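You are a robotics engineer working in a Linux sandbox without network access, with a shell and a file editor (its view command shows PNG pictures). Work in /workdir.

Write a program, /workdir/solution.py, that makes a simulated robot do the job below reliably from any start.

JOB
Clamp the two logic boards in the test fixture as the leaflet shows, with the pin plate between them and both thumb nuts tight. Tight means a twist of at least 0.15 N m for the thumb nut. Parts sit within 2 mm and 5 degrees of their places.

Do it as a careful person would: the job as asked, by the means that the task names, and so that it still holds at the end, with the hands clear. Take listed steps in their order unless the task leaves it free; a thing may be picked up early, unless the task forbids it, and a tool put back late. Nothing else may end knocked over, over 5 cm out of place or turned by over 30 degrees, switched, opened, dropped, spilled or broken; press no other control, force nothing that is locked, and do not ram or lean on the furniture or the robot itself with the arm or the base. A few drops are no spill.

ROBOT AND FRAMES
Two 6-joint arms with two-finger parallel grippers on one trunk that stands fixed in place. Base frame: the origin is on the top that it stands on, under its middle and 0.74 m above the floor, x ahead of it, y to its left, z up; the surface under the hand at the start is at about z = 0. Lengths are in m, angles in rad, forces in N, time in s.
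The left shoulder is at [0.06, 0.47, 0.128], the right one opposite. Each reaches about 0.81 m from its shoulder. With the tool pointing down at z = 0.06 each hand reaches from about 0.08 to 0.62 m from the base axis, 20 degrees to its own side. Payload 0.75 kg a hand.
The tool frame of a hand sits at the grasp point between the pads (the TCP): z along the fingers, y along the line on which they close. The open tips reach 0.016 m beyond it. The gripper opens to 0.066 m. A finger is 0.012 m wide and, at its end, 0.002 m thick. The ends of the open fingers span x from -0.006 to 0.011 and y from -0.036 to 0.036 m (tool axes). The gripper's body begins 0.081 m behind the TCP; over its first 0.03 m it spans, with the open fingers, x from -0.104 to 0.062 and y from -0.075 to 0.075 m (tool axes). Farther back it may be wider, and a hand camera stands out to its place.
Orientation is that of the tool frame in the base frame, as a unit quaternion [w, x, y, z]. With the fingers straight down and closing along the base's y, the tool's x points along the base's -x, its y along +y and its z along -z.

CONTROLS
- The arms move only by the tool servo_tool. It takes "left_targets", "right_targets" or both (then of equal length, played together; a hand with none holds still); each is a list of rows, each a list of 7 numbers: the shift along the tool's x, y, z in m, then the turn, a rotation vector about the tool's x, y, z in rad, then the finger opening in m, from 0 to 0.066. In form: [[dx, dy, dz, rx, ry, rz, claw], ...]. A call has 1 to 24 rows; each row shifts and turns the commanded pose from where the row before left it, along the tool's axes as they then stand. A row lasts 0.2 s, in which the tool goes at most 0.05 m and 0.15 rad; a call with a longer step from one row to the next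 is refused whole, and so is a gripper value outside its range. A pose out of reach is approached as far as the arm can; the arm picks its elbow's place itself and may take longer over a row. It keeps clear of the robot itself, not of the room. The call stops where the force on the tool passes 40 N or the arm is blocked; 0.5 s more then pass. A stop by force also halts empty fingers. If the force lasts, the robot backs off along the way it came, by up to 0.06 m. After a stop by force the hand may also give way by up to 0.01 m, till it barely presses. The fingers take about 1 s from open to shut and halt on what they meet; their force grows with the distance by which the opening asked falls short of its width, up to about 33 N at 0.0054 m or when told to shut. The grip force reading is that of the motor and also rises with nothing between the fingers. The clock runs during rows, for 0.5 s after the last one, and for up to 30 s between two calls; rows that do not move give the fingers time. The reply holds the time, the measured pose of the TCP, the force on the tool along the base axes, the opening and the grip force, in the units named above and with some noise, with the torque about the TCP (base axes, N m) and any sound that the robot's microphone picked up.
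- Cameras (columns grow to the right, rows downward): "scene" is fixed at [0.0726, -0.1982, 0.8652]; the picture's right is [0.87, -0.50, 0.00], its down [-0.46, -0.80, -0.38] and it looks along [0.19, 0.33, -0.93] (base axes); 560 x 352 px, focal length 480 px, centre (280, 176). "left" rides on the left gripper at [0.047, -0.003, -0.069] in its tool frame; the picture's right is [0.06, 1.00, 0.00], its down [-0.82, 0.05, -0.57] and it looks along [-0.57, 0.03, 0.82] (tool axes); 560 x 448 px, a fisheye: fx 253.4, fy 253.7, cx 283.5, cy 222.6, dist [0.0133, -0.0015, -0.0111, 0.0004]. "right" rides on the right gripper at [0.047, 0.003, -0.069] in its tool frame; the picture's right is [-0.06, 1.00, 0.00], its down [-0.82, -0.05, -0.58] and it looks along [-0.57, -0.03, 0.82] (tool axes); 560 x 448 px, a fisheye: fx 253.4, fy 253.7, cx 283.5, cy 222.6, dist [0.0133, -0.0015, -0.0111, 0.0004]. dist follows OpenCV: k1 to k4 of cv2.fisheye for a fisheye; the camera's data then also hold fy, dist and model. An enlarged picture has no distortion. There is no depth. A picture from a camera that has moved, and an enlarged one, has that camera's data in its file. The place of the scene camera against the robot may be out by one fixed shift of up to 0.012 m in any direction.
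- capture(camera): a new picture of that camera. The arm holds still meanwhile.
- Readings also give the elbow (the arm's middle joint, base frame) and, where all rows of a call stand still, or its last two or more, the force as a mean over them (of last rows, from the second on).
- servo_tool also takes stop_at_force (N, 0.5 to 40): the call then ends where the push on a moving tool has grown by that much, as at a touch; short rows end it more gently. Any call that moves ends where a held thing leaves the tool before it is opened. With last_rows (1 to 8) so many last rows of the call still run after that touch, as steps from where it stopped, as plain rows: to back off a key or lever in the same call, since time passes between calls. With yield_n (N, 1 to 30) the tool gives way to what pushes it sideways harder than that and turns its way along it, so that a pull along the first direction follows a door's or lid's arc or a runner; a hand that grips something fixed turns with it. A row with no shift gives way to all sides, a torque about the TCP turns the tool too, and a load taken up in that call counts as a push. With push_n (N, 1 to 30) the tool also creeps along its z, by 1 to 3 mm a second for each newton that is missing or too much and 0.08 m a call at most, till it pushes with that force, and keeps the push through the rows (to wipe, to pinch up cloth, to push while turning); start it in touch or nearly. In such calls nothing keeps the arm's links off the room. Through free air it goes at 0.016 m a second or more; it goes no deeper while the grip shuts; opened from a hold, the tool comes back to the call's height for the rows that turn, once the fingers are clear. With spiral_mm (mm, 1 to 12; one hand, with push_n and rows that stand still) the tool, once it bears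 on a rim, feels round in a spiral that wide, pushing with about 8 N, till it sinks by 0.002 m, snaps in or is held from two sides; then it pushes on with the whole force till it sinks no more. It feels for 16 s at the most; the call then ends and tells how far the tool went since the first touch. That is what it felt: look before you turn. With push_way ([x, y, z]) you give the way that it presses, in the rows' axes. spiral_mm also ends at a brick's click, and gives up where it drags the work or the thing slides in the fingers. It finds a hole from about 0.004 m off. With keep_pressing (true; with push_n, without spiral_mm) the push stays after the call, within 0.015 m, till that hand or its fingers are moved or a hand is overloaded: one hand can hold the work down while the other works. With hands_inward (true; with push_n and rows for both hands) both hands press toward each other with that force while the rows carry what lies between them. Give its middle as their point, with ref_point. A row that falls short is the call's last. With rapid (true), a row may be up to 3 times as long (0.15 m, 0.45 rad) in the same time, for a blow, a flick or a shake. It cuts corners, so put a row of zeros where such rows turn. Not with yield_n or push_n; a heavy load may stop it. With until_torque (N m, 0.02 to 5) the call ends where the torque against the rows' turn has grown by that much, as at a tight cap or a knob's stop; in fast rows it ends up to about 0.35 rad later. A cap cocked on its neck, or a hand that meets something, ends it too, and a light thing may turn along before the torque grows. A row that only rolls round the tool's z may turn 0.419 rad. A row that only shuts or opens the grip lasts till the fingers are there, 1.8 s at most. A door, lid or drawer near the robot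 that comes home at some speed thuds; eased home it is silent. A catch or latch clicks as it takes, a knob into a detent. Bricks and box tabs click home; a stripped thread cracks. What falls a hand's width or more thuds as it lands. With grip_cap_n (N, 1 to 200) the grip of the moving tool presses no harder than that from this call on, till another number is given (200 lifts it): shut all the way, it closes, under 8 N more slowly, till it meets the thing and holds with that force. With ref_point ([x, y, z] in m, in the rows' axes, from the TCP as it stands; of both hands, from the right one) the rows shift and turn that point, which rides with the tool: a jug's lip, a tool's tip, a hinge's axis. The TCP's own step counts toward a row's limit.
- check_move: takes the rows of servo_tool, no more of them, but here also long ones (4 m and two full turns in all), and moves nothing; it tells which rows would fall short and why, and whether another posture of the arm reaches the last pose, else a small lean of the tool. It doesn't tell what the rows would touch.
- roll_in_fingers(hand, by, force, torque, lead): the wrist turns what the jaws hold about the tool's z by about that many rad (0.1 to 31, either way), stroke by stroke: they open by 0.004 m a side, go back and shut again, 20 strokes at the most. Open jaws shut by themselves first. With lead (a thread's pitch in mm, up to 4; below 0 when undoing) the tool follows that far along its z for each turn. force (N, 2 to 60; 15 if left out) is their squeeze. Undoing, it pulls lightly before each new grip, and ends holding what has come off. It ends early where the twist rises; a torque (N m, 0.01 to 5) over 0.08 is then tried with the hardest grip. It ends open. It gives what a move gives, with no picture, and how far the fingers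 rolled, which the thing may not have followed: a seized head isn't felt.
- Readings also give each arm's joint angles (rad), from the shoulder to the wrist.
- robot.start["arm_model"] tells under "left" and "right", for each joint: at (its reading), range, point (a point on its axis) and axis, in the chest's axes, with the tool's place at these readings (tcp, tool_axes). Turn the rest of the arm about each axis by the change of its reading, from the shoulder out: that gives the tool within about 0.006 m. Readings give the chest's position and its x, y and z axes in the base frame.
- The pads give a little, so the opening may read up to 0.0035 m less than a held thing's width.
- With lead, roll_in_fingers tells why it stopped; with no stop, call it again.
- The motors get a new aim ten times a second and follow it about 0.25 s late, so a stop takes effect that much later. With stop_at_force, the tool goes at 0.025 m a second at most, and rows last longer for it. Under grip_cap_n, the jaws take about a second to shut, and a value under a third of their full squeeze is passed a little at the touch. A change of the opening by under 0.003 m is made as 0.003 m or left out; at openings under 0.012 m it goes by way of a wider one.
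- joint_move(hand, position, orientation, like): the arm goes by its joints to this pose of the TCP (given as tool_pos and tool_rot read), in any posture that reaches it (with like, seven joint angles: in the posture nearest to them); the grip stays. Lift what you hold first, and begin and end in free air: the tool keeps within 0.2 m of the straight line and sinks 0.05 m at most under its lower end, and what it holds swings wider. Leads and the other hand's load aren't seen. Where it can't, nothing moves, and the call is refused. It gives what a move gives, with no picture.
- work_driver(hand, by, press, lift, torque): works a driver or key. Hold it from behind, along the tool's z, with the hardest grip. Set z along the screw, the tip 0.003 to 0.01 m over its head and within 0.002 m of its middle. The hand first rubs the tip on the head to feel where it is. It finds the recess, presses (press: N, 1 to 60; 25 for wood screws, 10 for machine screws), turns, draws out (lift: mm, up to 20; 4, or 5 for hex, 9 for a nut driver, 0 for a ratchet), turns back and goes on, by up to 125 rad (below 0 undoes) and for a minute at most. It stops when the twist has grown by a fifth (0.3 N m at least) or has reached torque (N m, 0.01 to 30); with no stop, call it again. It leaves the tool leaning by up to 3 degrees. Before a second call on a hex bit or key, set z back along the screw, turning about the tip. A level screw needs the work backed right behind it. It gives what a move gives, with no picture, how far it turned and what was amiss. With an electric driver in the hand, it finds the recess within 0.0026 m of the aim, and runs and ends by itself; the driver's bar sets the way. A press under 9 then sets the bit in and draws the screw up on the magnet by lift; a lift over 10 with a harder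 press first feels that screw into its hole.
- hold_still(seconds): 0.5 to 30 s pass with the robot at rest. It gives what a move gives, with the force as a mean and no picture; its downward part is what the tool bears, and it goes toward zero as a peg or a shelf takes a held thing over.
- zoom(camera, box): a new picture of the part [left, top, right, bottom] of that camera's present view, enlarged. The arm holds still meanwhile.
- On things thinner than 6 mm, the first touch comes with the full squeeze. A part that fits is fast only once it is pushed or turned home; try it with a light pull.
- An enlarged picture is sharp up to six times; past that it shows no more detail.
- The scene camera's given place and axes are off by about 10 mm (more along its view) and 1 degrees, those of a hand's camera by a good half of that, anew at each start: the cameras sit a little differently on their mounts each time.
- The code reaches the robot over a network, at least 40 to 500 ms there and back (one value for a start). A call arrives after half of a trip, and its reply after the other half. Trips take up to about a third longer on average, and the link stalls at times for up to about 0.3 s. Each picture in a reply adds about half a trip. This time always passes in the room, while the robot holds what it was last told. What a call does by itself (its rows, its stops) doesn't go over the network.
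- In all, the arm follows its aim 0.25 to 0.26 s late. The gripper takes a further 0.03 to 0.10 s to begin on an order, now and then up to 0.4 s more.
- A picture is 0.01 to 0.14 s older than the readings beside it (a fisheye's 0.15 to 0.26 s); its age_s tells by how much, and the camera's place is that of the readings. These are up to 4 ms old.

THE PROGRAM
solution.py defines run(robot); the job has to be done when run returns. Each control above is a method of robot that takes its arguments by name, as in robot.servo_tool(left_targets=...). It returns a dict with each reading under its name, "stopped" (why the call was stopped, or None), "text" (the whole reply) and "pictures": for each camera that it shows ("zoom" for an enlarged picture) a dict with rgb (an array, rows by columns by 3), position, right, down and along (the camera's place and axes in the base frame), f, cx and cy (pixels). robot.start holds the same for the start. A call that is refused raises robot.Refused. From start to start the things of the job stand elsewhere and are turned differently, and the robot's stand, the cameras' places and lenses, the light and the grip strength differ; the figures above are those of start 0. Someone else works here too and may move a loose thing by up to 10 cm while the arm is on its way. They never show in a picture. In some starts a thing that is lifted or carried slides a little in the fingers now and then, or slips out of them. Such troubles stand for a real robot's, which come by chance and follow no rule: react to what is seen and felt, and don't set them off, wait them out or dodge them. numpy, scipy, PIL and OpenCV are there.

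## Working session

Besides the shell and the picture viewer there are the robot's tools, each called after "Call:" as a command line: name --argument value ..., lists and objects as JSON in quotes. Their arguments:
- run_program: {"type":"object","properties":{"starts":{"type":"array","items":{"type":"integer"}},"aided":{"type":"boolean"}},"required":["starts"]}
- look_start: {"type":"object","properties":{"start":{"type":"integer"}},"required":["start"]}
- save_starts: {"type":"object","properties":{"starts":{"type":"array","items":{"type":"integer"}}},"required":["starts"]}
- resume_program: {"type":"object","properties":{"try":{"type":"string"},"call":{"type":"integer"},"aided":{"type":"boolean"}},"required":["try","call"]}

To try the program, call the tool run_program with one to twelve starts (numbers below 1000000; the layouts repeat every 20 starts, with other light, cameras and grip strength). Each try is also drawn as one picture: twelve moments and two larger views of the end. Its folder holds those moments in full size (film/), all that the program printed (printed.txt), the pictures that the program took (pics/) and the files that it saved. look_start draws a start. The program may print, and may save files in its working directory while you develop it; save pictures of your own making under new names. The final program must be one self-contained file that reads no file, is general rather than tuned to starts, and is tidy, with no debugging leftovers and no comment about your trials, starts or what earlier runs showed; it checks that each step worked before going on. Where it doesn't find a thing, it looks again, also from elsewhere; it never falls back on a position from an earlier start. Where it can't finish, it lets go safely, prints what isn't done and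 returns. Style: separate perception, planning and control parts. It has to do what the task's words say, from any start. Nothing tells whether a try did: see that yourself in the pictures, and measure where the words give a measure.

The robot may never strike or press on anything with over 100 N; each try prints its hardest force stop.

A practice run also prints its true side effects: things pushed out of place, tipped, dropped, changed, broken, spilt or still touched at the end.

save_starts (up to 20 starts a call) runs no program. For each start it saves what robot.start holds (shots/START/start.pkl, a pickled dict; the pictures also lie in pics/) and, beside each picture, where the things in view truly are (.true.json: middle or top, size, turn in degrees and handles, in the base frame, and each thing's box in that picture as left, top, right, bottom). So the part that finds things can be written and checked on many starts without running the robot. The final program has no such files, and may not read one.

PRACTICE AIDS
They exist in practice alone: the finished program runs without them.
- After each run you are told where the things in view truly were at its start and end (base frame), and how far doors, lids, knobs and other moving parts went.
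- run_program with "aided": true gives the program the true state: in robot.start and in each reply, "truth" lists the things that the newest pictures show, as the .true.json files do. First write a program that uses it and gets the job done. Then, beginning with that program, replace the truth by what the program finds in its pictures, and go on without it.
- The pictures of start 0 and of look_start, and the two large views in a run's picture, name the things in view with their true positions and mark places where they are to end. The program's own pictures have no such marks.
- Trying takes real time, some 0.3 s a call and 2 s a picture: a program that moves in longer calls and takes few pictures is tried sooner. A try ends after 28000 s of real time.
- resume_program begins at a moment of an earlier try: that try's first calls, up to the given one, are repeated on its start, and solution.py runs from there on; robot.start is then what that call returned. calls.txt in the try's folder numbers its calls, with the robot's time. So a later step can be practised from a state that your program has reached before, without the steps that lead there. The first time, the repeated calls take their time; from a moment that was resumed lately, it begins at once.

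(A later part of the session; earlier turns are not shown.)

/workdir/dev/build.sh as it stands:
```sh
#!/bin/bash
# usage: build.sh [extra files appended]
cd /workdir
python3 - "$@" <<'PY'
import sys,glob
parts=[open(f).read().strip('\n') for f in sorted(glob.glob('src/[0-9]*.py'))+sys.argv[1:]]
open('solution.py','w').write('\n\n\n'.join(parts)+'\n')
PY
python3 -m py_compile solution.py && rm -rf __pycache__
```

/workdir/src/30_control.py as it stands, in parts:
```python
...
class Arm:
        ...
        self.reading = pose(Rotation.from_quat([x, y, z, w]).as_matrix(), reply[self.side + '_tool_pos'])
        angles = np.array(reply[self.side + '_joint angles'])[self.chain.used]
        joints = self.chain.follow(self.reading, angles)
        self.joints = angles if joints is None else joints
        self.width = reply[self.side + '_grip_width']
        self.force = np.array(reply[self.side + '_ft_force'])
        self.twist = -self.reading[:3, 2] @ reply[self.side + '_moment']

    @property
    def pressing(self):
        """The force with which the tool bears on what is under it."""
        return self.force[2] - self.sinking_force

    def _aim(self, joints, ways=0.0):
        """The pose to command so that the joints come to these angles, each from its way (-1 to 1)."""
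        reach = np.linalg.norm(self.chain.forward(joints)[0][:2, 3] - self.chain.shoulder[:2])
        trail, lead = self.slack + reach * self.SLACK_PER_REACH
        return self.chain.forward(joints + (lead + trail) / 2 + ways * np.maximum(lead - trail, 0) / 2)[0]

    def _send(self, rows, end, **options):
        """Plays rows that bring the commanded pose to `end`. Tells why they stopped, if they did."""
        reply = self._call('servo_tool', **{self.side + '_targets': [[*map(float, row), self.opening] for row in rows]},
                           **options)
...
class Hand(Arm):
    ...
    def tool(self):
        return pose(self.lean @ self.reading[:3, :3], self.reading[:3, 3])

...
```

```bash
    def approach(self, part, places):
        """Brings a hand over a loose part, and gives a plan that suits how the part lies now."""
        for _ in range(6):
            self.bench.search(part)
            plan = choose_plan(self.hands, self.bench.lying(part), places, self.bench.loose)
            hand, thing, expected = plan.hand, plan.thing, plan.thing.frame
            self.bench.use(hand)
            hand.opening = FULL_OPENING
            over = levelled(expected) @ plan.grip
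            hand.travel(raised(over, max(hand.ground + TRAVEL_HEIGHT - over[2, 3], 40 * MM)))
            thing.frame = self.bench.identify(hand, part, expected)
            if thing.frame is None:
                self.bench.loose.remove(thing)
            elif apart(thing.frame, expected) < 20 * MM and np.linalg.norm(gap(expected, thing.frame)[3:]) < 15 * DEG:
                return plan
        raise Trouble('it does not stay where it was seen')

    def take(self, plan):
        hand, thing, part = plan.hand, plan.thing, plan.thing.part
        self.bench.loose.remove(thing)
        hand.opening = clear_opening(part)
        frame = thing.frame
        hand.settle(frame @ flat(z=part.size[2] + 8 * MM - part.grip_height) @ plan.grip, 2 * MM, 3 * MM)
        frame = self.bench.follow(hand, part, frame)
        hand.settle(frame @ flat(z=max(2 * MM - part.grip_height, 0)) @ plan.grip,
                    (1.2 if part.turns else 0.7) * MM, 1.2 * MM)
        if part.grip_height < 0:
            hand.move(frame @ plan.grip, stride=3 * MM, free=False)
        hand.set_opening(0)
        if not self.grips(hand, part):
            raise Trouble('the fingers did not close on it')
        self.carried, self.held = Thing(part, frame), inverse(hand.tool) @ frame
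        hand.lift(15 * MM)
        self.held = inverse(hand.tool) @ self.bench.follow(hand, part, hand.tool @ self.held)

    def thread_on(self, plan, lowest):
        """Brings the carried part over its pins or studs and down them, to about this height."""
        hand, part = plan.hand, plan.thing.part

        def tool_at(height):
            return hand.fixture @ raised(plan.goal, height) @ inverse(self.held)

        hand.travel(tool_at(part.guide_top + (16 if part.turns else 30) * MM))
        for _ in range(30):
            if not self.grips(hand, part):
                raise Trouble('it slipped out of the fingers')
            frame = self.bench.sight(hand, part, hand.tool @ self.held)
            self.held = inverse(hand.tool) @ frame
            relative = inverse(hand.fixture @ plan.goal) @ frame
            height, off = relative[2, 3], misplacement(part, relative)
            floor = max(lowest, part.ledge + 1.5 * MM + TIP_REACH - (tool_at(0)[2, 3] - hand.ground))
            if height < floor + 1.2 * MM and off < 1.5 * MM:
                return
            if hand.pressing > TOUCH and height < part.guide_top + 3 * MM:
                hand.lift(2.5 * MM)
                hand.settle(tool_at(height + 2.5 * MM), 0.5 * MM, 1.5 * MM, free=height > part.guide_top - 1 * MM)
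            elif height > part.guide_top + 8 * MM or (height > part.guide_top and off > 0.9 * MM):
                hand.settle(tool_at(part.guide_top + 3.5 * MM), 0.6 * MM, 1.5 * MM)
            else:
                step = height - 5 * MM if height < part.guide_top - 1 * MM else part.guide_top - 3.5 * MM
                hand.move(tool_at(max(step, floor - 0.5 * MM)), stride=3 * MM, free=False)
        raise Trouble('it does not go down its guides')

    def release(self, plan, frame):
        """Opens, draws back and checks that the part is on its seat."""
        hand, part = plan.hand, plan.thing.part
        self.carried = None
        hand.set_opening(clear_opening(part))
        hand.lift(25 * MM)
        hand.set_opening(FULL_OPENING)
        frame = self.bench.sight(hand, part, frame)
        if not is_seated(part, inverse(hand.fixture @ plan.goal) @ frame):
            self.bench.loose.append(Thing(part, frame))
            raise Trouble('it is not on its seat')
        self.bench.placed.append(Thing(part, raised(plan.goal, part.seat)))

    def mount_part(self, part):
        plan = self.approach(part, [flat()])
        self.take(plan)
        self.thread_on(plan, part.seat + 0.5 * MM)
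        self.release(plan, plan.hand.fixture @ raised(plan.goal, part.seat))

    # ----------------------------------------------------------------------------------
    # The thumb nuts
    # ----------------------------------------------------------------------------------

    def mount_nut(self):
        studs = [flat(x=side * STUD_X * MM) for side in (-1, 1)]
        free = [stud for stud in studs if not any(apart(stud, thing.frame) < 10 * MM for thing in self.bench.placed)]
        plan = self.approach(NUT, free)
        hand = plan.hand
        self.take(plan)
        self.thread_on(plan, STUD_TOP - 2.5 * MM)
        self.carried = None
        frame, drag = self.run_down(hand, hand.tool @ self.held)
        self.release(plan, self.tighten(hand, frame, drag))

    def regrip(self, hand, frame):
        """Opens, turns the wrist back and grips the nut again on the wrist's axis."""
        hand.set_opening(clear_opening(NUT) + 2 * MM)
        hand.roll(-STROKE - hand.joints[5])
        frame = self.bench.follow(hand, NUT, levelled(frame))
        hand.settle(flat(*frame[:3, 3], yaw_of(hand.tool)) @ grip_pose(NUT, 0), 0.9 * MM, 1.3 * MM)
        hand.set_opening(0)
        if not self.grips(hand, NUT):
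            raise Trouble('the fingers did not close on it')
        return frame

    def run_down(self, hand, frame):
        """Turns the nut until it meets the bar. Gives its pose and the twist of the free wrist."""
        drags = [0.0]
        for _ in range(12):
            ran_free = hand.roll(STROKE - hand.joints[5], step=0.22, until_torque=RUN_DOWN_TWIST)
            if ran_free:
                drags.append(hand.twist)
            frame = self.regrip(hand, frame)
            if not ran_free and frame[2, 3] - hand.ground < NUT.seat + 2 * MM:
                return frame, np.median(drags[1:] or drags)
        raise Trouble('it does not run down the stud')

    def tighten(self, hand, frame, drag):
        """Turns on in small steps, with a fresh grip whenever the fingers begin to slip."""
        peaks = []
        for _ in range(5):
            start, width, peak = hand.tool, hand.width, 0.0
            for _ in range(9):
                hand.roll(0.08)
                peak = max(peak, hand.twist - drag)
                if peak > AIMED_TWIST or apart(start, hand.tool) > 1.5 * MM or hand.width < width - 1.5 * MM:
                    break
            peaks.append(peak)
            if sum(peak > AIMED_TWIST for peak in peaks) == 2:
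                break
            frame = self.regrip(hand, frame)
        if sorted(peaks)[-2] < TIGHT_TWIST:
            raise Trouble('it does not come tight')
        return frame


def run(robot):
    Job(robot).run()
EOF
python3 - <<'EOF'
p='/workdir/src/20_planning.py';s=open(p).read()
s=s.replace('''    """A step did not work out."""
''','''    """A step did not work out."""


class FixtureLost(Trouble):
    """The fixture is not where it was."""
''')
open(p,'w').write(s)
p='/workdir/src/10_perception.py';s=open(p).read()
s=s.replace('''def colour_mask(rgb''','''def facing(part, frame, like):
    """Of the poses in which a part looks the same, the one that is turned most like another."""
    turn = wrap(yaw_of(like) - yaw_of(frame))
    return frame @ flat(yaw=turn - wrap(turn, 2 * np.pi / part.turns) if part.turns else turn)


def colour_mask(rgb''')
open(p,'w').write(s)
p='/workdir/dev/debug.py';s=open(p).read()
s=s.replace("hid=np.packbits(view.hidden);out=f(view,*a,**k)","hid=cv2.imencode('.png',view.hidden)[1];out=f(view,*a,**k)")
s=s.replace("[p.name for p in x] if isinstance(x,(list,tuple)) and x and isinstance(x[0],Part)","[p.name for p in x] if isinstance(x,(list,tuple)) and len(x) and isinstance(x[0],Part)")
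s=s.replace("guess=next(x for x in a if isinstance(x,np.ndarray))","guess=a[1][0] if name=='fit_part' else next(x for x in a if isinstance(x,np.ndarray))")
s=s.replace("_sight=Job.sight","_sight=Bench.sight").replace("Job.sight=_sight2","Bench.sight=_sight2")
s=s.replace("F {s.reply[s.side+\"_ft_force\"]} w {s.width*1e3:.1f} g {s.reply[s.side+\"_grasp_force\"]}","F {s.force} p {s.pressing:.1f} w {s.width*1e3:.1f}")
s=s.replace("-> {s.width*1e3:.1f} g {s.reply[s.side+\"_grasp_force\"]}","-> {s.width*1e3:.1f} g {_CALLS[-1][2][s.side+\"_grasp_force\"]} F {s.force}")
s=s.replace("s.reading,target))","s.reading,target,k.get('free',True),s.force))")
s=s.replace("_run=run\n",'''_roll=Arm.roll
def _roll2(s,angle,*a,**k):
    out=_roll(s,angle,*a,**k)
    _say(f'[{_N[0]}] {s.side[0]} {_where()} roll {angle:.2f} -> q6 {s.joints[5]:.2f} twist {s.twist:.3f} pos {s.reading[:3,3]*1e3} F {s.force} w {s.width*1e3:.1f} {"" if out else "STOP"}');return out
Arm.roll=_roll2
_follow=Bench.follow
def _follow2(s,hand,part,*a,**k):
    f=_follow(s,hand,part,*a,**k);rel=inverse(hand.fixture)@f
    _say(f'  -- {part.name} in fixture {rel[:3,3]*1e3} tilt {rel[:2,2]/DEG} | in hand {(inverse(hand.tool)@f)[:3,3]*1e3}')
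    return f
Bench.follow=_follow2
_print=print
def print(*a,**k):
    if 'file' not in k: _say('PRINT',*a)
    _print(*a,**k)
_run=run
''')
s=s.replace("_inspect.stack(0)[2:8]","_inspect.stack(0)[2:7]").replace("('_','<','run','w_')","('_','<','w_','persist','move','mount')")
open(p,'w').write(s)
p='/workdir/dev/lib.py';s=open(p).read()
s=s.replace("v.hidden=np.unpackbits(e[2])[:v.hidden.size].reshape(v.hidden.shape).copy();return v","v.hidden=cv2.imdecode(e[2],0) if e[2][1]==80 else 255*np.unpackbits(e[2])[:v.hidden.size].reshape(v.hidden.shape).copy();return v")
open(p,'w').write(s)
EOF
cat > dev/tr.sh <<'EOF'
#!/bin/bash
sed -e 's/fit_part//; s/track_fixture/TF/; s/thread_on/T/; s/ logic board//; s/pressure //; s/thumb //;s/  */ /g; s/\[ /[/g' /workdir/runs/$1/trace.txt
EOF
dev/build.sh dev/debug.py; cat > dev/t4.py <<'EOF'
exec(open('/workdir/dev/lib.py').read())
import time
st=pickle.load(open('/workdir/shots/1/start.pkl','rb'))
for side in ('left','right'):
    c=Chain(st,side)
    for roll in (-2.6,0,2.6):
        p=np.array([.25,.02,.07]);print(side,roll,c.solve(upright(p,c.yaw_for_roll(p,roll))))
# nut fits with the common slack
r=Run('015_start1')
for i,e in enumerate(r.log):
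    if e[0]=='fit_part' and e[3][0]=='thumb nut' and i>89:
        v=r.view(i);t=time.time();f=fit_part(v,NUT,[e[3][1]]);print(i,d6(e[5][0],f.frame),f.support,round(f.share,2),round(e[5][2],2),round(time.time()-t,2))
EOF
python3 dev/t4.py
```

```text
left -2.6 [1.17 0.52 1.35 0.   1.27 2.6 ]
left 0 [ 1.17  0.52  1.34 -0.    1.27 -0.  ]
left 2.6 [ 1.17  0.52  1.35 -0.    1.27 -2.6 ]
right -2.6 [ 1.2   0.66  1.11 -0.    1.37 -2.6 ]
right 0 [ 1.2   0.66  1.1  -0.    1.38 -0.  ]
right 2.6 [1.2  0.66 1.1  0.   1.37 2.6 ]
90 [ 0.03 -0.04 -0.09 -0.11  0.07  0.02] 140 0.83 0.83 0.02
91 [-0.05  0.06  0.08  0.21  0.02 -0.02] 140 0.83 0.84 0.02
92 [ 0.01  0.02  0.05  0.09 -0.16 -0.01] 152 0.9 0.91 0.02
93 [ 0.   -0.08  0.   -0.33 -0.03 -0.01] 111 0.95 0.94 0.02
94 [ 0.02  0.   -0.03  0.02 -0.04  0.  ] 111 0.95 0.97 0.01
95 [ 0.09 -0.   -0.14  0.04 -0.02  0.07] 96 0.81 0.79 0.06
97 [-0.01  0.06 -0.01  0.24  0.08  0.01] 113 0.97 0.96 0.01
99 [-0.05 -0.02  0.07 -0.1   0.03  0.  ] 114 0.97 0.97 0.01
101 [-0.02 -0.01  0.   -0.04  0.06 -0.01] 115 0.99 0.98 0.01
103 [ 0.09 -0.1  -0.11 -0.34 -0.06 -0.02] 114 0.98 0.98 0.01
105 [ 0.04  0.03 -0.04  0.12 -0.07  0.02] 116 1.0 1.0 0.01
107 [ 0.08 -0.01  0.04  0.04 -0.26  0.01] 145 0.86 0.85 0.01
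109 [ 0.1  -0.03  0.07 -0.04 -0.25 -0.01] 140 0.83 0.84 0.02
111 [ 0.01 -0.06 -0.01 -0.28 -0.09  0.  ] 150 0.89 0.92 0.02
113 [ 0.01 -0.06 -0.06 -0.32 -0.17 -0.01] 147 0.88 0.89 0.01
115 [ 0.02 -0.03 -0.03 -0.19 -0.19  0.01] 149 0.89 0.89 0.01
117 [ 0.02 -0.04 -0.02 -0.2  -0.12 -0.01] 147 0.88 0.89 0.01
119 [ 0.04 -0.04  0.02 -0.12 -0.12  0.  ] 144 0.86 0.86 0.01
121 [ 0.   -0.06 -0.02 -0.28 -0.07  0.  ] 142 0.85 0.84 0.01
```

```bash
cd /workdir; python3 - <<'EOF'
p='src/30_control.py';s=open(p).read()
s=s.replace('''    @property
    def pressing(self):''','''    @property
    def wrist(self):
        """How far the last joint is rolled about the tool's z."""
        return self.joints[5] * np.sign(self.chain.axes[5] @ self.chain.tool[:3, 2])

    @property
    def pressing(self):''')
open(p,'w').write(s)
p='src/40_job.py';s=open(p).read()
s=s.replace('hand.joints[5]','hand.wrist')
open(p,'w').write(s)
EOF
sed -i 's/q6 {s.joints\[5\]:.2f}/q6 {s.wrist:.2f}/' dev/debug.py; dev/build.sh dev/debug.py; python3 -m pyflakes solution.py 2>/dev/null | head
```

```text
(no output)
```

Call:
run_program --starts '[0,2]'

```text
start 0: the program ran to its end; ended at 897 s after 477 calls; force stops 0; side effects: none; picture: runs/016_start0/film.png
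truly, at the start (base frame, m): green logic board middle [0.235, 0.175, 0.016], turned -104.0 degrees; pin plate middle [0.222, -0.12, 0.017], turned -69.0 degrees; blue logic board middle [0.322, -0.125, 0.016], turned -12.0 degrees; pressure bar middle [0.32, 0.195, 0.018], turned -81.0 degrees; thumb nut middle [0.332, 0.069, 0.014], turned 100.0 degrees; thumb nut middle [0.35, -0.01, 0.014], turned 90.0 degrees; test fixture middle [0.255, 0.025, 0.035], turned -90.0 degrees; grey job board middle [0.28, 0.025, 0.007], turned -90.0 degrees; test fixture leaflet middle [0.529, 0.055, 0.133], turned -88.0 degrees
truly, at the end (base frame, m): pin plate middle [0.249, 0.006, 0.041], turned -95.0 degrees; blue logic board middle [0.25, 0.006, 0.045], turned -95.0 degrees; pressure bar middle [0.249, 0.006, 0.051], turned -95.0 degrees; thumb nut middle [0.254, 0.058, 0.063], turned -50.0 degrees; thumb nut middle [0.244, -0.046, 0.063], turned 178.0 degrees; pencil middle [0.603, -0.369, 0.089], turned -29.0 degrees; pen middle [0.606, -0.4, 0.075], turned 29.0 degrees; pen middle [0.63, -0.412, 0.075], turned 91.0 degrees; marker pen middle [0.633, -0.368, 0.072], turned 17.0 degrees; pen middle [0.655, -0.371, 0.075], turned -152.0 degrees; pencil middle [0.658, -0.4, 0.089], turned 150.0 degrees; pen pot middle [0.631, -0.384, 0.049], turned -90.0 degrees; test fixture leaflet middle [0.529, 0.055, 0.133], turned -88.0 degrees; grey job board middle [0.28, 0.027, 0.007], turned -90.0 degrees; tissue box middle [0.6, 0.555, 0.085], turned -82.0 degrees; test fixture middle [0.249, 0.006, 0.035], turned -96.0 degrees
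thumb nut: lost sight of the thumb nut
thumb nut: it is not on its seat
thumb nut: lost sight of the fixture
thumb nut: lost sight of the fixture
thumb nut: lost sight of the fixture
thumb nut: lost sight of the fixture
thumb nut: lost sight of the fixture
Gave up: the thumb nut would not go on. Not done: thumb nut

start 2: the program ran to its end; ended at 507 s after 338 calls; force stops 4, the hardest at 57 N; side effects: fx nut0 is still touched; picture: runs/016_start2/film.png
truly, at the start (base frame, m): green logic board middle [0.135, 0.125, 0.016], turned -104.0 degrees; pin plate middle [0.122, -0.17, 0.017], turned -69.0 degrees; blue logic board middle [0.222, -0.175, 0.016], turned -12.0 degrees; pressure bar middle [0.22, 0.145, 0.018], turned -81.0 degrees; thumb nut middle [0.256, -0.006, 0.014], turned 159.0 degrees; thumb nut middle [0.25, -0.06, 0.014], turned 90.0 degrees; test fixture leaflet middle [0.44, -0.031, 0.133], turned -92.0 degrees; grey job board middle [0.18, -0.025, 0.007], turned -90.0 degrees; test fixture middle [0.155, -0.025, 0.035], turned -90.0 degrees; pencil middle [0.503, -0.419, 0.089], turned -29.0 degrees; marker pen middle [0.533, -0.418, 0.072], turned 17.0 degrees; pen middle [0.506, -0.45, 0.075], turned 29.0 degrees; pen middle [0.555, -0.421, 0.075], turned -152.0 degrees; pen pot middle [0.531, -0.435, 0.049], turned -90.0 degrees; pencil middle [0.558, -0.45, 0.089], turned 150.0 degrees; pen middle [0.529, -0.463, 0.075], turned 91.0 degrees
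truly, at the end (base frame, m): green logic board middle [0.275, 0.019, 0.036], turned -118.0 degrees; pin plate middle [0.275, 0.019, 0.04], turned -118.0 degrees; blue logic board middle [0.275, 0.019, 0.045], turned -118.0 degrees; pressure bar middle [0.275, 0.019, 0.051], turned -118.0 degrees; thumb nut middle [0.342, -0.329, 0.239], turned 43.0 degrees; thumb nut middle [0.251, -0.027, 0.063], turned 102.0 degrees; pencil middle [0.503, -0.419, 0.089], turned -29.0 degrees; pen middle [0.506, -0.45, 0.075], turned 29.0 degrees; marker pen middle [0.533, -0.418, 0.072], turned 17.0 degrees; pen middle [0.529, -0.463, 0.075], turned 91.0 degrees; pen middle [0.555, -0.421, 0.075], turned -152.0 degrees; tissue box middle [0.5, 0.505, 0.085], turned -82.0 degrees; pen pot middle [0.531, -0.435, 0.049], turned -90.0 degrees; test fixture leaflet middle [0.44, -0.031, 0.133], turned -92.0 degrees; duct tape middle [0.5, -0.56, 0.024], turned -90.0 degrees; test fixture middle [0.275, 0.019, 0.035], turned -118.0 degrees
thumb nut: it is not on its seat
thumb nut: lost sight of the thumb nut
thumb nut: the right arm stopped in row 3 (right hand): the force on the tool passed its limit at 40 N (the readings are from after the stop); the commanded pose is now the measured one
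thumb nut: the right arm stopped in row 3 (right hand): the force on the tool passed its limit at 41 N (the readings are from after the stop); the commanded pose is now the measured one
thumb nut: the right arm stopped in row 5 (right hand): the force on the tool passed its limit at 48 N (the readings are from after the stop); the commanded pose is now the measured one
thumb nut: the right arm stopped in row 5 (right hand): the force on the tool passed its limit at 57 N (the readings are from after the stop); the commanded pose is now the measured one
thumb nut: servo_tool was refused: row 1 steps farther than a row can; nothing moved
Gave up: the thumb nut would not go on. Not done: thumb nut, thumb nut
While clearing the hands: servo_tool was refused: row 1 steps farther than a row can; nothing moved
```

```bash
cd /workdir; dev/tr.sh 016_start0 | grep -v '^ #' | cut -c1-170 | awk '/PRINT/{c++} c<1' | sed -n '1,400p' | grep -n -v 'travel\|settle' | cut -c1-150 | head -150
```

```text
9: -- green in fixture [-149.6 -26.6 8.7] tilt [-0. 1.] | in hand [4.1 -0.1 27. ]
12:[29] l run/take step [-0.5 0. -6. ] miss [0.4 0.4 0.4] F [0.1 1.1 1.2] p 1.0 w 42.0
13:[30] l opening (0,) -> 28.8 g 33.3 F [0.3 -1. -0.5]
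14:[31] l take/lift step [0. 0. 15.] miss [-1.4 2.2 -2.2] F [0.1 -0.3 -2.5] p -2.7 w 28.8
15: -- green in fixture [-152.4 -28.1 22.1] tilt [0.5 2.7] | in hand [4.2 -0. 10.5]
19: == green in fixture [-0.6 1.2 60.7] tilt [-0.2 -0.1] yaw 0.0 | fixture [259.9 27.8 4.6] -92.5 lean [-2.6 2.6 0. ] | in hand [3.9 0. 10.9]
21: == green in fixture [0.3 0.4 50.7] tilt [-0.1 -0.1] yaw 0.2 | fixture [259.9 28.1 4.5] -92.6 lean [-2.6 2.7 0. ] | in hand [3.9 0. 10.8]
22:[39] l run/T step [-0.4 0.3 -7.4] miss [0.2 -0.4 -0.7] F [0.2 -1. 1.4] p -0.1 w 28.8
23: == green in fixture [0.2 0.2 43.3] tilt [0.2 0.2] yaw 0.3 | fixture [259.8 28.2 4.3] -92.7 lean [-2.5 2.5 0. ] | in hand [4.2 -0. 10.4]
24:[41] l run/T step [-0.3 0.2 -5. ] miss [-0.3 0.4 -0.4] F [1.1 -1.3 1.4] p -0.1 w 28.8
25: == green in fixture [-0.3 -0.4 38. ] tilt [0. 0.] yaw -0.0 | fixture [259.8 28.2 4.1] -92.8 lean [-2.5 2.5 0. ] | in hand [4.2 -0. 10.4]
26:[43] l run/T step [0.4 -0.4 -5. ] miss [-0.4 -0.1 -0.5] F [0.1 -0.2 1. ] p -0.5 w 28.8
27: == green in fixture [0.4 -0.1 32.2] tilt [-0.1 -0.1] yaw 0.2 | fixture [259.6 28.2 4.1] -92.9 lean [-2.4 2.5 0. ] | in hand [4. -0. 10.7]
28:[45] l run/T step [0.2 0.4 -4.3] miss [-0.4 0.1 -0.2] F [0.2 -0.7 1.2] p -0.3 w 28.8
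29: == green in fixture [-0. -0.3 27.5] tilt [-0.4 0.3] yaw -0.3 | fixture [259.6 28.1 4.1] -92.9 lean [-2.5 2.5 0. ] | in hand [3.9 0. 10.9]
30:[47] l opening (0.041999999999999996,) -> 41.8 g 0.1 F [-0.9 0.7 0.1]
31:[48] l release/lift step [0. 0. 25.] miss [0.2 -0.3 -0.9] F [0. -0.4 -1.8] p -3.3 w 41.8
32:[49] l opening (0.066,) -> 65.8 g 0.1 F [0.3 -2. 0.3]
33: == green in fixture [-0.1 -0.3 27.5] tilt [-0.1 -0. ] yaw -0.1 | fixture [259.8 28. 4. ] -92.7 lean [-2.4 2.5 0. ] | in hand [3.9 -0.2 34. ]
34:[51] l run/let_go/rise step [0. 0. 33.6] miss [-0.5 1.1 -1.3] F [0.3 -0.9 -1.6] p -3.1 w 65.8
39: -- pin plate in fixture [145.6 -22.4 7.5] tilt [0.5 0. ] | in hand [3.8 0.5 28.4]
41:[59] r run/take step [0. 0.8 -4.9] miss [-0.3 0.9 -0.8] F [-0.5 1.1 1.1] p 0.4 w 50.0
42:[60] r opening (0,) -> 36.9 g 33.1 F [0.1 -0.6 0.4]
43:[61] r take/lift step [0. 0. 15.] miss [-0.9 -0.7 -0.4] F [-0.6 -0.6 -1.7] p -2.4 w 36.9
44: -- pin plate in fixture [146.2 -23.2 22.2] tilt [0.5 -0.4] | in hand [5.5 0. 10.8]
48: == pin plate in fixture [0.3 -1.3 61.4] tilt [-0.1 -0.1] yaw -0.0 | fixture [252.3 27. 8.8] -93.9 lean [-0.7 -0.1 0. ] | in hand [5.5 0. 10.8]
52: == pin plate in fixture [-0.2 -0.2 49.6] tilt [-0.1 -0.1] yaw 0.0 | fixture [252.1 26.9 8.8] -94.0 lean [-0.7 -0.1 0. ] | in hand [5.4 0. 10.8]
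53:[71] r run/T step [0.2 -0.2 -6.3] miss [-0.4 0.2 0.8] F [-0.3 0.2 0.2] p -1.7 w 36.9
54: == pin plate in fixture [-0. -0.7 44.2] tilt [0.1 0.1] yaw 0.0 | fixture [252.4 27. 8.6] -94.0 lean [-0.7 -0.1 0. ] | in hand [5.4 0. 10.8]
55:[73] r run/T step [0.7 -0.1 -5. ] miss [-0.2 0.7 0.2] F [-0.1 0. 1.3] p -0.6 w 36.9
56: == pin plate in fixture [-0.5 -0.1 39.3] tilt [-0.1 0. ] yaw -0.1 | fixture [252.3 27.2 8.8] -94.0 lean [-0.8 -0.2 0. ] | in hand [5.4 0. 10.8]
57:[75] r run/T step [0. -0.5 -5. ] miss [-0.5 -0.3 -1.3] F [1.3 2.8 0.5] p -1.4 w 36.9
58: == pin plate in fixture [0. -0.4 33.1] tilt [0. -0.2] yaw -0.0 | fixture [252.1 27. 8.6] -94.1 lean [-0.7 -0.2 0. ] | in hand [5.4 0. 10.8]
59:[77] r opening (0.05,) -> 49.8 g 0.0 F [1.2 2.6 1. ]
60:[78] r release/lift step [0. 0. 25.] miss [0.2 -0.3 -0.7] F [0.1 -0.3 -2.2] p -4.1 w 49.8
61:[79] r opening (0.066,) -> 65.8 g 0.1 F [1. 3.1 0.3]
62: == pin plate in fixture [0.2 -0.4 31.5] tilt [0.2 -0.2] yaw -0.0 | fixture [252.2 26.7 8.5] -94.1 lean [-0.7 -0.2 0. ] | in hand [7.2 0.4 37.3]
63:[81] r run/let_go/rise step [0. 0. 26.1] miss [0.5 -0.1 0.6] F [0.1 0.8 -1.1] p -3.0 w 65.8
66: -- blue in fixture [143.6 79.4 7.5] tilt [0.7 -0.1] | in hand [4.2 2.1 27.8]
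69:[88] r run/take step [-1.1 -0. -5.2] miss [0.8 -0.3 -0.6] F [0.4 0.8 1.5] p 0.9 w 41.8
70:[89] r opening (0,) -> 28.8 g 32.8 F [-1. -1.2 -0.7]
71:[90] r take/lift step [0. 0. 15.] miss [0.3 -0.3 -1.4] F [0.1 0.8 -2. ] p -2.6 w 28.8
72: -- blue in fixture [144. 79.8 20.9] tilt [0.6 0.1] | in hand [3.2 0.1 11. ]
76: == blue in fixture [0.3 -1.7 61.3] tilt [-0.2 -0.2] yaw -0.1 | fixture [252.4 26.7 8.8] -94.1 lean [-0.7 -0.2 0. ] | in hand [3.2 0. 10.8]
83: == blue in fixture [0.3 0.4 51.1] tilt [0.1 0.3] yaw 0.1 | fixture [252.4 27.1 8.7] -94.0 lean [-0.7 -0.2 0. ] | in hand [3.2 0. 10.8]
84:[103] r run/T step [-0.5 0.3 -7.8] miss [1. -0. 2.] F [0.2 -0.2 1.3] p 0.3 w 28.8
85: == blue in fixture [-0.2 0.6 45.1] tilt [0.1 0.1] yaw 0.0 | fixture [252.6 27. 8.6] -94.0 lean [-0.7 -0.2 0. ] | in hand [3.1 0. 11. ]
86:[105] r run/T step [-0.7 -0.2 -2.2] miss [-0.1 -0. 1.7] F [0.7 0.3 -0.5] p -1.5 w 28.8
87: == blue in fixture [-0.1 -0.2 44.7] tilt [-0.2 0.3] yaw 0.1 | fixture [252.7 26.7 8.7] -94.0 lean [-0.7 -0.1 0. ] | in hand [3.2 0. 10.8]
88:[107] r opening (0.041999999999999996,) -> 41.8 g 0.0 F [-0.9 -0.2 0.5]
89:[108] r release/lift step [0. 0. 25.] miss [0.4 0.9 -0.6] F [-0.2 0.1 -1.7] p -2.7 w 41.8
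90:[109] r opening (0.066,) -> 65.8 g 0.1 F [1.1 1. 0.6]
91: == blue in fixture [0.3 -0. 37.5] tilt [0.1 -0.1] yaw -0.0 | fixture [252.5 26.8 8.7] -93.9 lean [-0.7 -0.2 0. ] | in hand [5.2 0.4 43.1]
92:[111] r run/let_go/rise step [0. 0. 14.3] miss [-0.1 0.3 -1. ] F [0.6 1. -0.4] p -1.4 w 65.8
96: -- bar in fixture [-173.8 55.3 10.6] tilt [0.4 1.6] | in hand [2.6 0.8 31.2]
99:[119] l run/take step [-0.1 -0.4 -2.8] miss [0.5 0.3 0.3] F [0.4 0.2 0.8] p -0.3 w 43.8
100:[120] l opening (0,) -> 31.1 g 33.1 F [-0.2 1.1 0.7]
101:[121] l take/lift step [0. 0. 15.] miss [-0.3 0.2 -1.9] F [0. 0.7 -3.3] p -4.4 w 31.1
102: -- bar in fixture [-173.9 55.3 22.9] tilt [0.1 2. ] | in hand [3.1 -0. 14.5]
106: == bar in fixture [-1.1 -0.9 71.8] tilt [0.3 -0.2] yaw -0.3 | fixture [260.1 28. 4.1] -92.5 lean [-2.5 2.5 0. ] | in hand [3.1 -0. 14.5]
110: == bar in fixture [-0.1 0.3 60.1] tilt [0. 0.1] yaw 0.1 | fixture [259.6 28.2 3.9] -92.7 lean [-2.5 2.5 0. ] | in hand [3. -0. 14.5]
111:[131] l run/T step [-0.4 -0.1 -6. ] miss [0.2 0.3 -0.6] F [0.2 -0.3 0.2] p -0.9 w 31.1
112: == bar in fixture [-0.4 -0.4 52.8] tilt [0. 0.1] yaw -0.0 | fixture [260.2 28. 4.6] -92.5 lean [-2.5 2.4 0. ] | in hand [3. -0. 14.5]
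113:[133] l run/T step [0.4 -0.4 -5. ] miss [-0.9 0.4 -0.7] F [0.3 0. 0.2] p -0.9 w 31.1
114: == bar in fixture [-0.2 -0.4 47.8] tilt [0.2 0.1] yaw 0.3 | fixture [259.7 28.2 3.9] -92.7 lean [-2.5 2.4 0. ] | in hand [3.1 -0. 14.5]
115:[135] l run/T step [0.4 -0.2 -5. ] miss [-0.4 0. -1.1] F [-0.5 0.3 2.6] p 1.5 w 31.1
116: == bar in fixture [0.2 -0.3 41.6] tilt [0.1 -0.1] yaw 0.1 | fixture [259.6 28.4 4.1] -92.7 lean [-2.5 2.4 0. ] | in hand [3. -0. 14.4]
117:[137] l opening (0.044,) -> 44.1 g 0.0 F [1.3 -0.6 0.6]
118:[138] l release/lift step [0. 0. 25.] miss [0.4 -0.6 -0.1] F [-0.4 -0.2 -0.7] p -1.8 w 44.1
119:[139] l opening (0.066,) -> 66.0 g 0.0 F [-0.1 1. -0.1]
120: == bar in fixture [0.2 -0.3 41.4] tilt [0.1 0.1] yaw 0.2 | fixture [259.8 28.1 4.2] -92.5 lean [-2.6 2.5 0. ] | in hand [3.4 0.1 40.3]
121:[141] l run/let_go/rise step [0. 0. 13.3] miss [0.7 -1.8 0.4] F [0.6 0.3 -1.4] p -2.5 w 66.0
124: -- nut in fixture [-46.9 73.5 -0.9] tilt [0.3 -0.1] | in hand [1.1 0.3 37. ]
131:[152] l opening (0,) -> 24.4 g 33.3 F [1. -1.8 0. ]
132:[153] l take/lift step [0. 0. 15.] miss [0. -1. -0.9] F [-0.4 -0.1 -1.9] p -2.4 w 24.4
133: -- nut in fixture [-44.7 73.9 13.6] tilt [-0.8 -0.4] | in hand [0.6 0.2 18.5]
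136: == nut in fixture [-52.7 2.1 87.4] tilt [-0.6 -1.2] yaw -120.9 | fixture [257.6 27.1 4.2] -92.7 lean [-2.9 2. -0. ] | in hand [0.6 0. 18.3]
141: == nut in fixture [-52.5 0.4 59.6] tilt [0.7 0.2] yaw -120.8 | fixture [256.9 27.4 4.4] -92.9 lean [-2.9 1.9 -0. ] | in hand [0.5 0.1 18.4]
142:[165] l run/T step [-0.5 -0.2 -5.1] miss [-0.2 0. 0.2] F [0.9 -2.4 -1.2] p -2.6 w 24.3
143: == nut in fixture [-52.4 -0.2 54.6] tilt [-0.3 0.3] yaw -121.0 | fixture [256.9 27.1 4.4] -92.9 lean [-2.9 1.9 -0. ] | in hand [0.4 0.1 18.5]
144:[167] l run/run/run_down roll 5.24 -> q6 2.60 twist 0.040 pos [258.7 80. 76.9] F [2. -3. -8.8] w 24.2 
145:[168] l opening (0.04000000000000001,) -> 40.1 g 0.1 F [0.8 0.6 -0.8]
146:[169] l run/run_down/regrip roll -5.20 -> q6 -2.60 twist -0.014 pos [258.4 79.8 77.8] F [0.7 -0.4 -1. ] w 40.1 
147: -- nut in fixture [-52.7 -0.3 53.7] tilt [0.2 -0.2] | in hand [-0.2 -0.9 19.8]
148:[171] l opening (0,) -> 23.9 g 33.0 F [1.2 0. -0.9]
149:[172] l run/run/run_down roll 5.20 -> q6 2.59 twist 0.029 pos [259.2 80. 77.5] F [1.2 -2.3 -2. ] w 23.8 
150:[173] l opening (0.04000000000000001,) -> 39.8 g 0.1 F [0.4 -3.3 0. ]
151:[174] l run/run_down/regrip roll -5.19 -> q6 -2.60 twist -0.032 pos [258.6 79.5 77.6] F [0.1 -1.5 -0.4] w 39.8 
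152: -- nut in fixture [-52.6 -0.9 53.2] tilt [-0. 0.1] | in hand [-0.5 0. 20.1]
158:[181] l opening (0,) -> 23.8 g 32.7 F [-0.1 1.6 -0.3]
159:[182] l run/run/run_down roll 5.20 -> q6 2.60 twist 0.021 pos [258.9 80. 77. ] F [2.6 -1.6 0.1] w 23.8 
160:[183] l opening (0.04000000000000001,) -> 39.8 g 0.1 F [0.3 0.6 0.2]
161:[184] l run/run_down/regrip roll -5.21 -> q6 -2.60 twist -0.002 pos [258.5 80.5 77.8] F [-0.4 -0.2 -0.1] w 39.8 
162: -- nut in fixture [-52.9 -0.8 52.4] tilt [-0. 0.] | in hand [0.6 -0.4 21. ]
164:[187] l opening (0,) -> 23.9 g 33.6 F [-0.5 -0.2 -0.1]
165:[188] l run/run/run_down roll 5.19 -> q6 2.59 twist 0.024 pos [259.5 79.9 75.9] F [1.2 -2.8 0.3] w 23.8 
166:[189] l opening (0.04000000000000001,) -> 39.8 g 0.1 F [-0.6 0.9 -0.9]
167:[190] l run/run_down/regrip roll -5.19 -> q6 -2.60 twist 0.014 pos [259.9 80.1 77.4] F [-1.2 1.5 -0.8] w 39.8 
168: -- nut in fixture [-53. -0.8 51.7] tilt [-0.2 -0. ] | in hand [0.2 1.1 21.3]
170:[193] l opening (0,) -> 24.1 g 33.2 F [0.2 -0.2 -2.6]
171:[194] l run/run/run_down roll 5.20 -> q6 2.59 twist 0.053 pos [258.5 80.4 74.4] F [-0.8 -0.3 1.1] w 23.9 
172:[195] l opening (0.04000000000000001,) -> 39.9 g 0.1 F [0.5 0. -1.2]
173:[196] l run/run_down/regrip roll -5.20 -> q6 -2.60 twist 0.015 pos [258.3 81. 74.8] F [0.5 -1. -0.6] w 39.9 
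174: -- nut in fixture [-52.9 -1.3 50.7] tilt [-0.1 0.1] | in hand [1.1 -0.1 19.7]
176:[199] l opening (0,) -> 23.9 g 32.7 F [-0.4 -1. 0.1]
177:[200] l run/run/run_down roll 5.20 -> q6 2.59 twist 0.045 pos [258.6 80.3 74.3] F [2.6 -3.4 -0.3] w 23.9 
178:[201] l opening (0.04000000000000001,) -> 39.9 g 0.1 F [-0.1 1.5 -0.7]
179:[202] l run/run_down/regrip roll -5.19 -> q6 -2.59 twist 0.004 pos [258.9 80.2 75.8] F [-1.5 0.7 -0.2] w 39.9 
180: -- nut in fixture [-53.6 -1.9 49.8] tilt [-0.2 0. ] | in hand [-0.3 1.2 21.7]
184:[207] l opening (0,) -> 24.0 g 33.4 F [2. -3. 2.4]
185:[208] l run/run/run_down roll 5.20 -> q6 2.60 twist 0.014 pos [257.7 80.5 73.5] F [1.7 -3.8 -1.3] w 23.9 
186:[209] l opening (0.04000000000000001,) -> 39.9 g 0.0 F [-0.1 0.6 -1.9]
187:[210] l run/run_down/regrip roll -5.20 -> q6 -2.60 twist 0.022 pos [257.4 80.1 74.3] F [-1.1 1.3 0.3] w 39.9 
188: -- nut in fixture [-53.8 -3.1 49.2] tilt [-0.5 0.2] | in hand [-0.7 0.9 20.8]
193:[216] l opening (0,) -> 24.1 g 32.8 F [2.2 -3. -0.3]
194:[217] TEXT ['stopped in row 8 (left hand): the torque grew by the amount asked; the commanded pose is now the measured one']
195:[217] l run/run/run_down roll 5.21 -> q6 -1.16 twist -0.177 pos [255.2 81.2 73. ] F [-0.5 0.4 -0.3] w 23.9 STOP
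196:[218] l opening (0.04000000000000001,) -> 39.8 g 0.0 F [-0.9 -0.2 -2. ]
197:[219] l run/run_down/regrip roll -1.43 -> q6 -2.60 twist 0.031 pos [255.5 79.1 75. ] F [0.6 0.8 -0.4] w 39.8 
198: -- nut in fixture [-53.8 -3. 48.4] tilt [-0.5 -0.2] | in hand [-2.1 -0.9 22.2]
206:[228] l opening (0,) -> 24.2 g 32.8 F [0. 0.2 -0.3]
207:[229] l run/run/tighten roll 0.08 -> q6 -2.56 twist 0.292 pos [256.4 80.1 72.5] F [-0.5 -1.6 -4.4] w 24.2 
208:[230] l opening (0.04000000000000001,) -> 40.1 g 0.1 F [-0.1 -0.2 -1.6]
209:[231] l run/tighten/regrip roll -0.04 -> q6 -2.60 twist -0.003 pos [256.6 79.7 73.4] F [0.6 -0.4 -0.9] w 40.1 
210: -- nut in fixture [-54.3 -2.4 48.6] tilt [-0.4 0. ] | in hand [-1.9 -0.4 20.4]
214:[236] l opening (0,) -> 24.3 g 32.9 F [0. 0.1 -2.6]
215:[237] l run/run/tighten roll 0.08 -> q6 -2.56 twist 0.304 pos [256.7 81.7 71.7] F [0. -0.7 -2.3] w 24.3 
216:[238] l opening (0.038000000000000006,) -> 38.3 g 0.0 F [0.6 -1.9 -1. ]
217:[239] l release/lift step [0. 0. 25.] miss [0.6 -2.3 9.2] F [1.2 -1.2 -1.1] p -2.5 w 38.3
218:[240] l opening (0.066,) -> 66.0 g 0.0 F [0.4 -2.5 -0.8]
219: == nut in fixture [-52.5 -0.2 48. ] tilt [-0.2 0.3] yaw -122.7 | fixture [255.8 28.9 4. ] -91.1 lean [-2.9 1.9 -0. ] | in hand [-2.8 2.9 55.5]
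```

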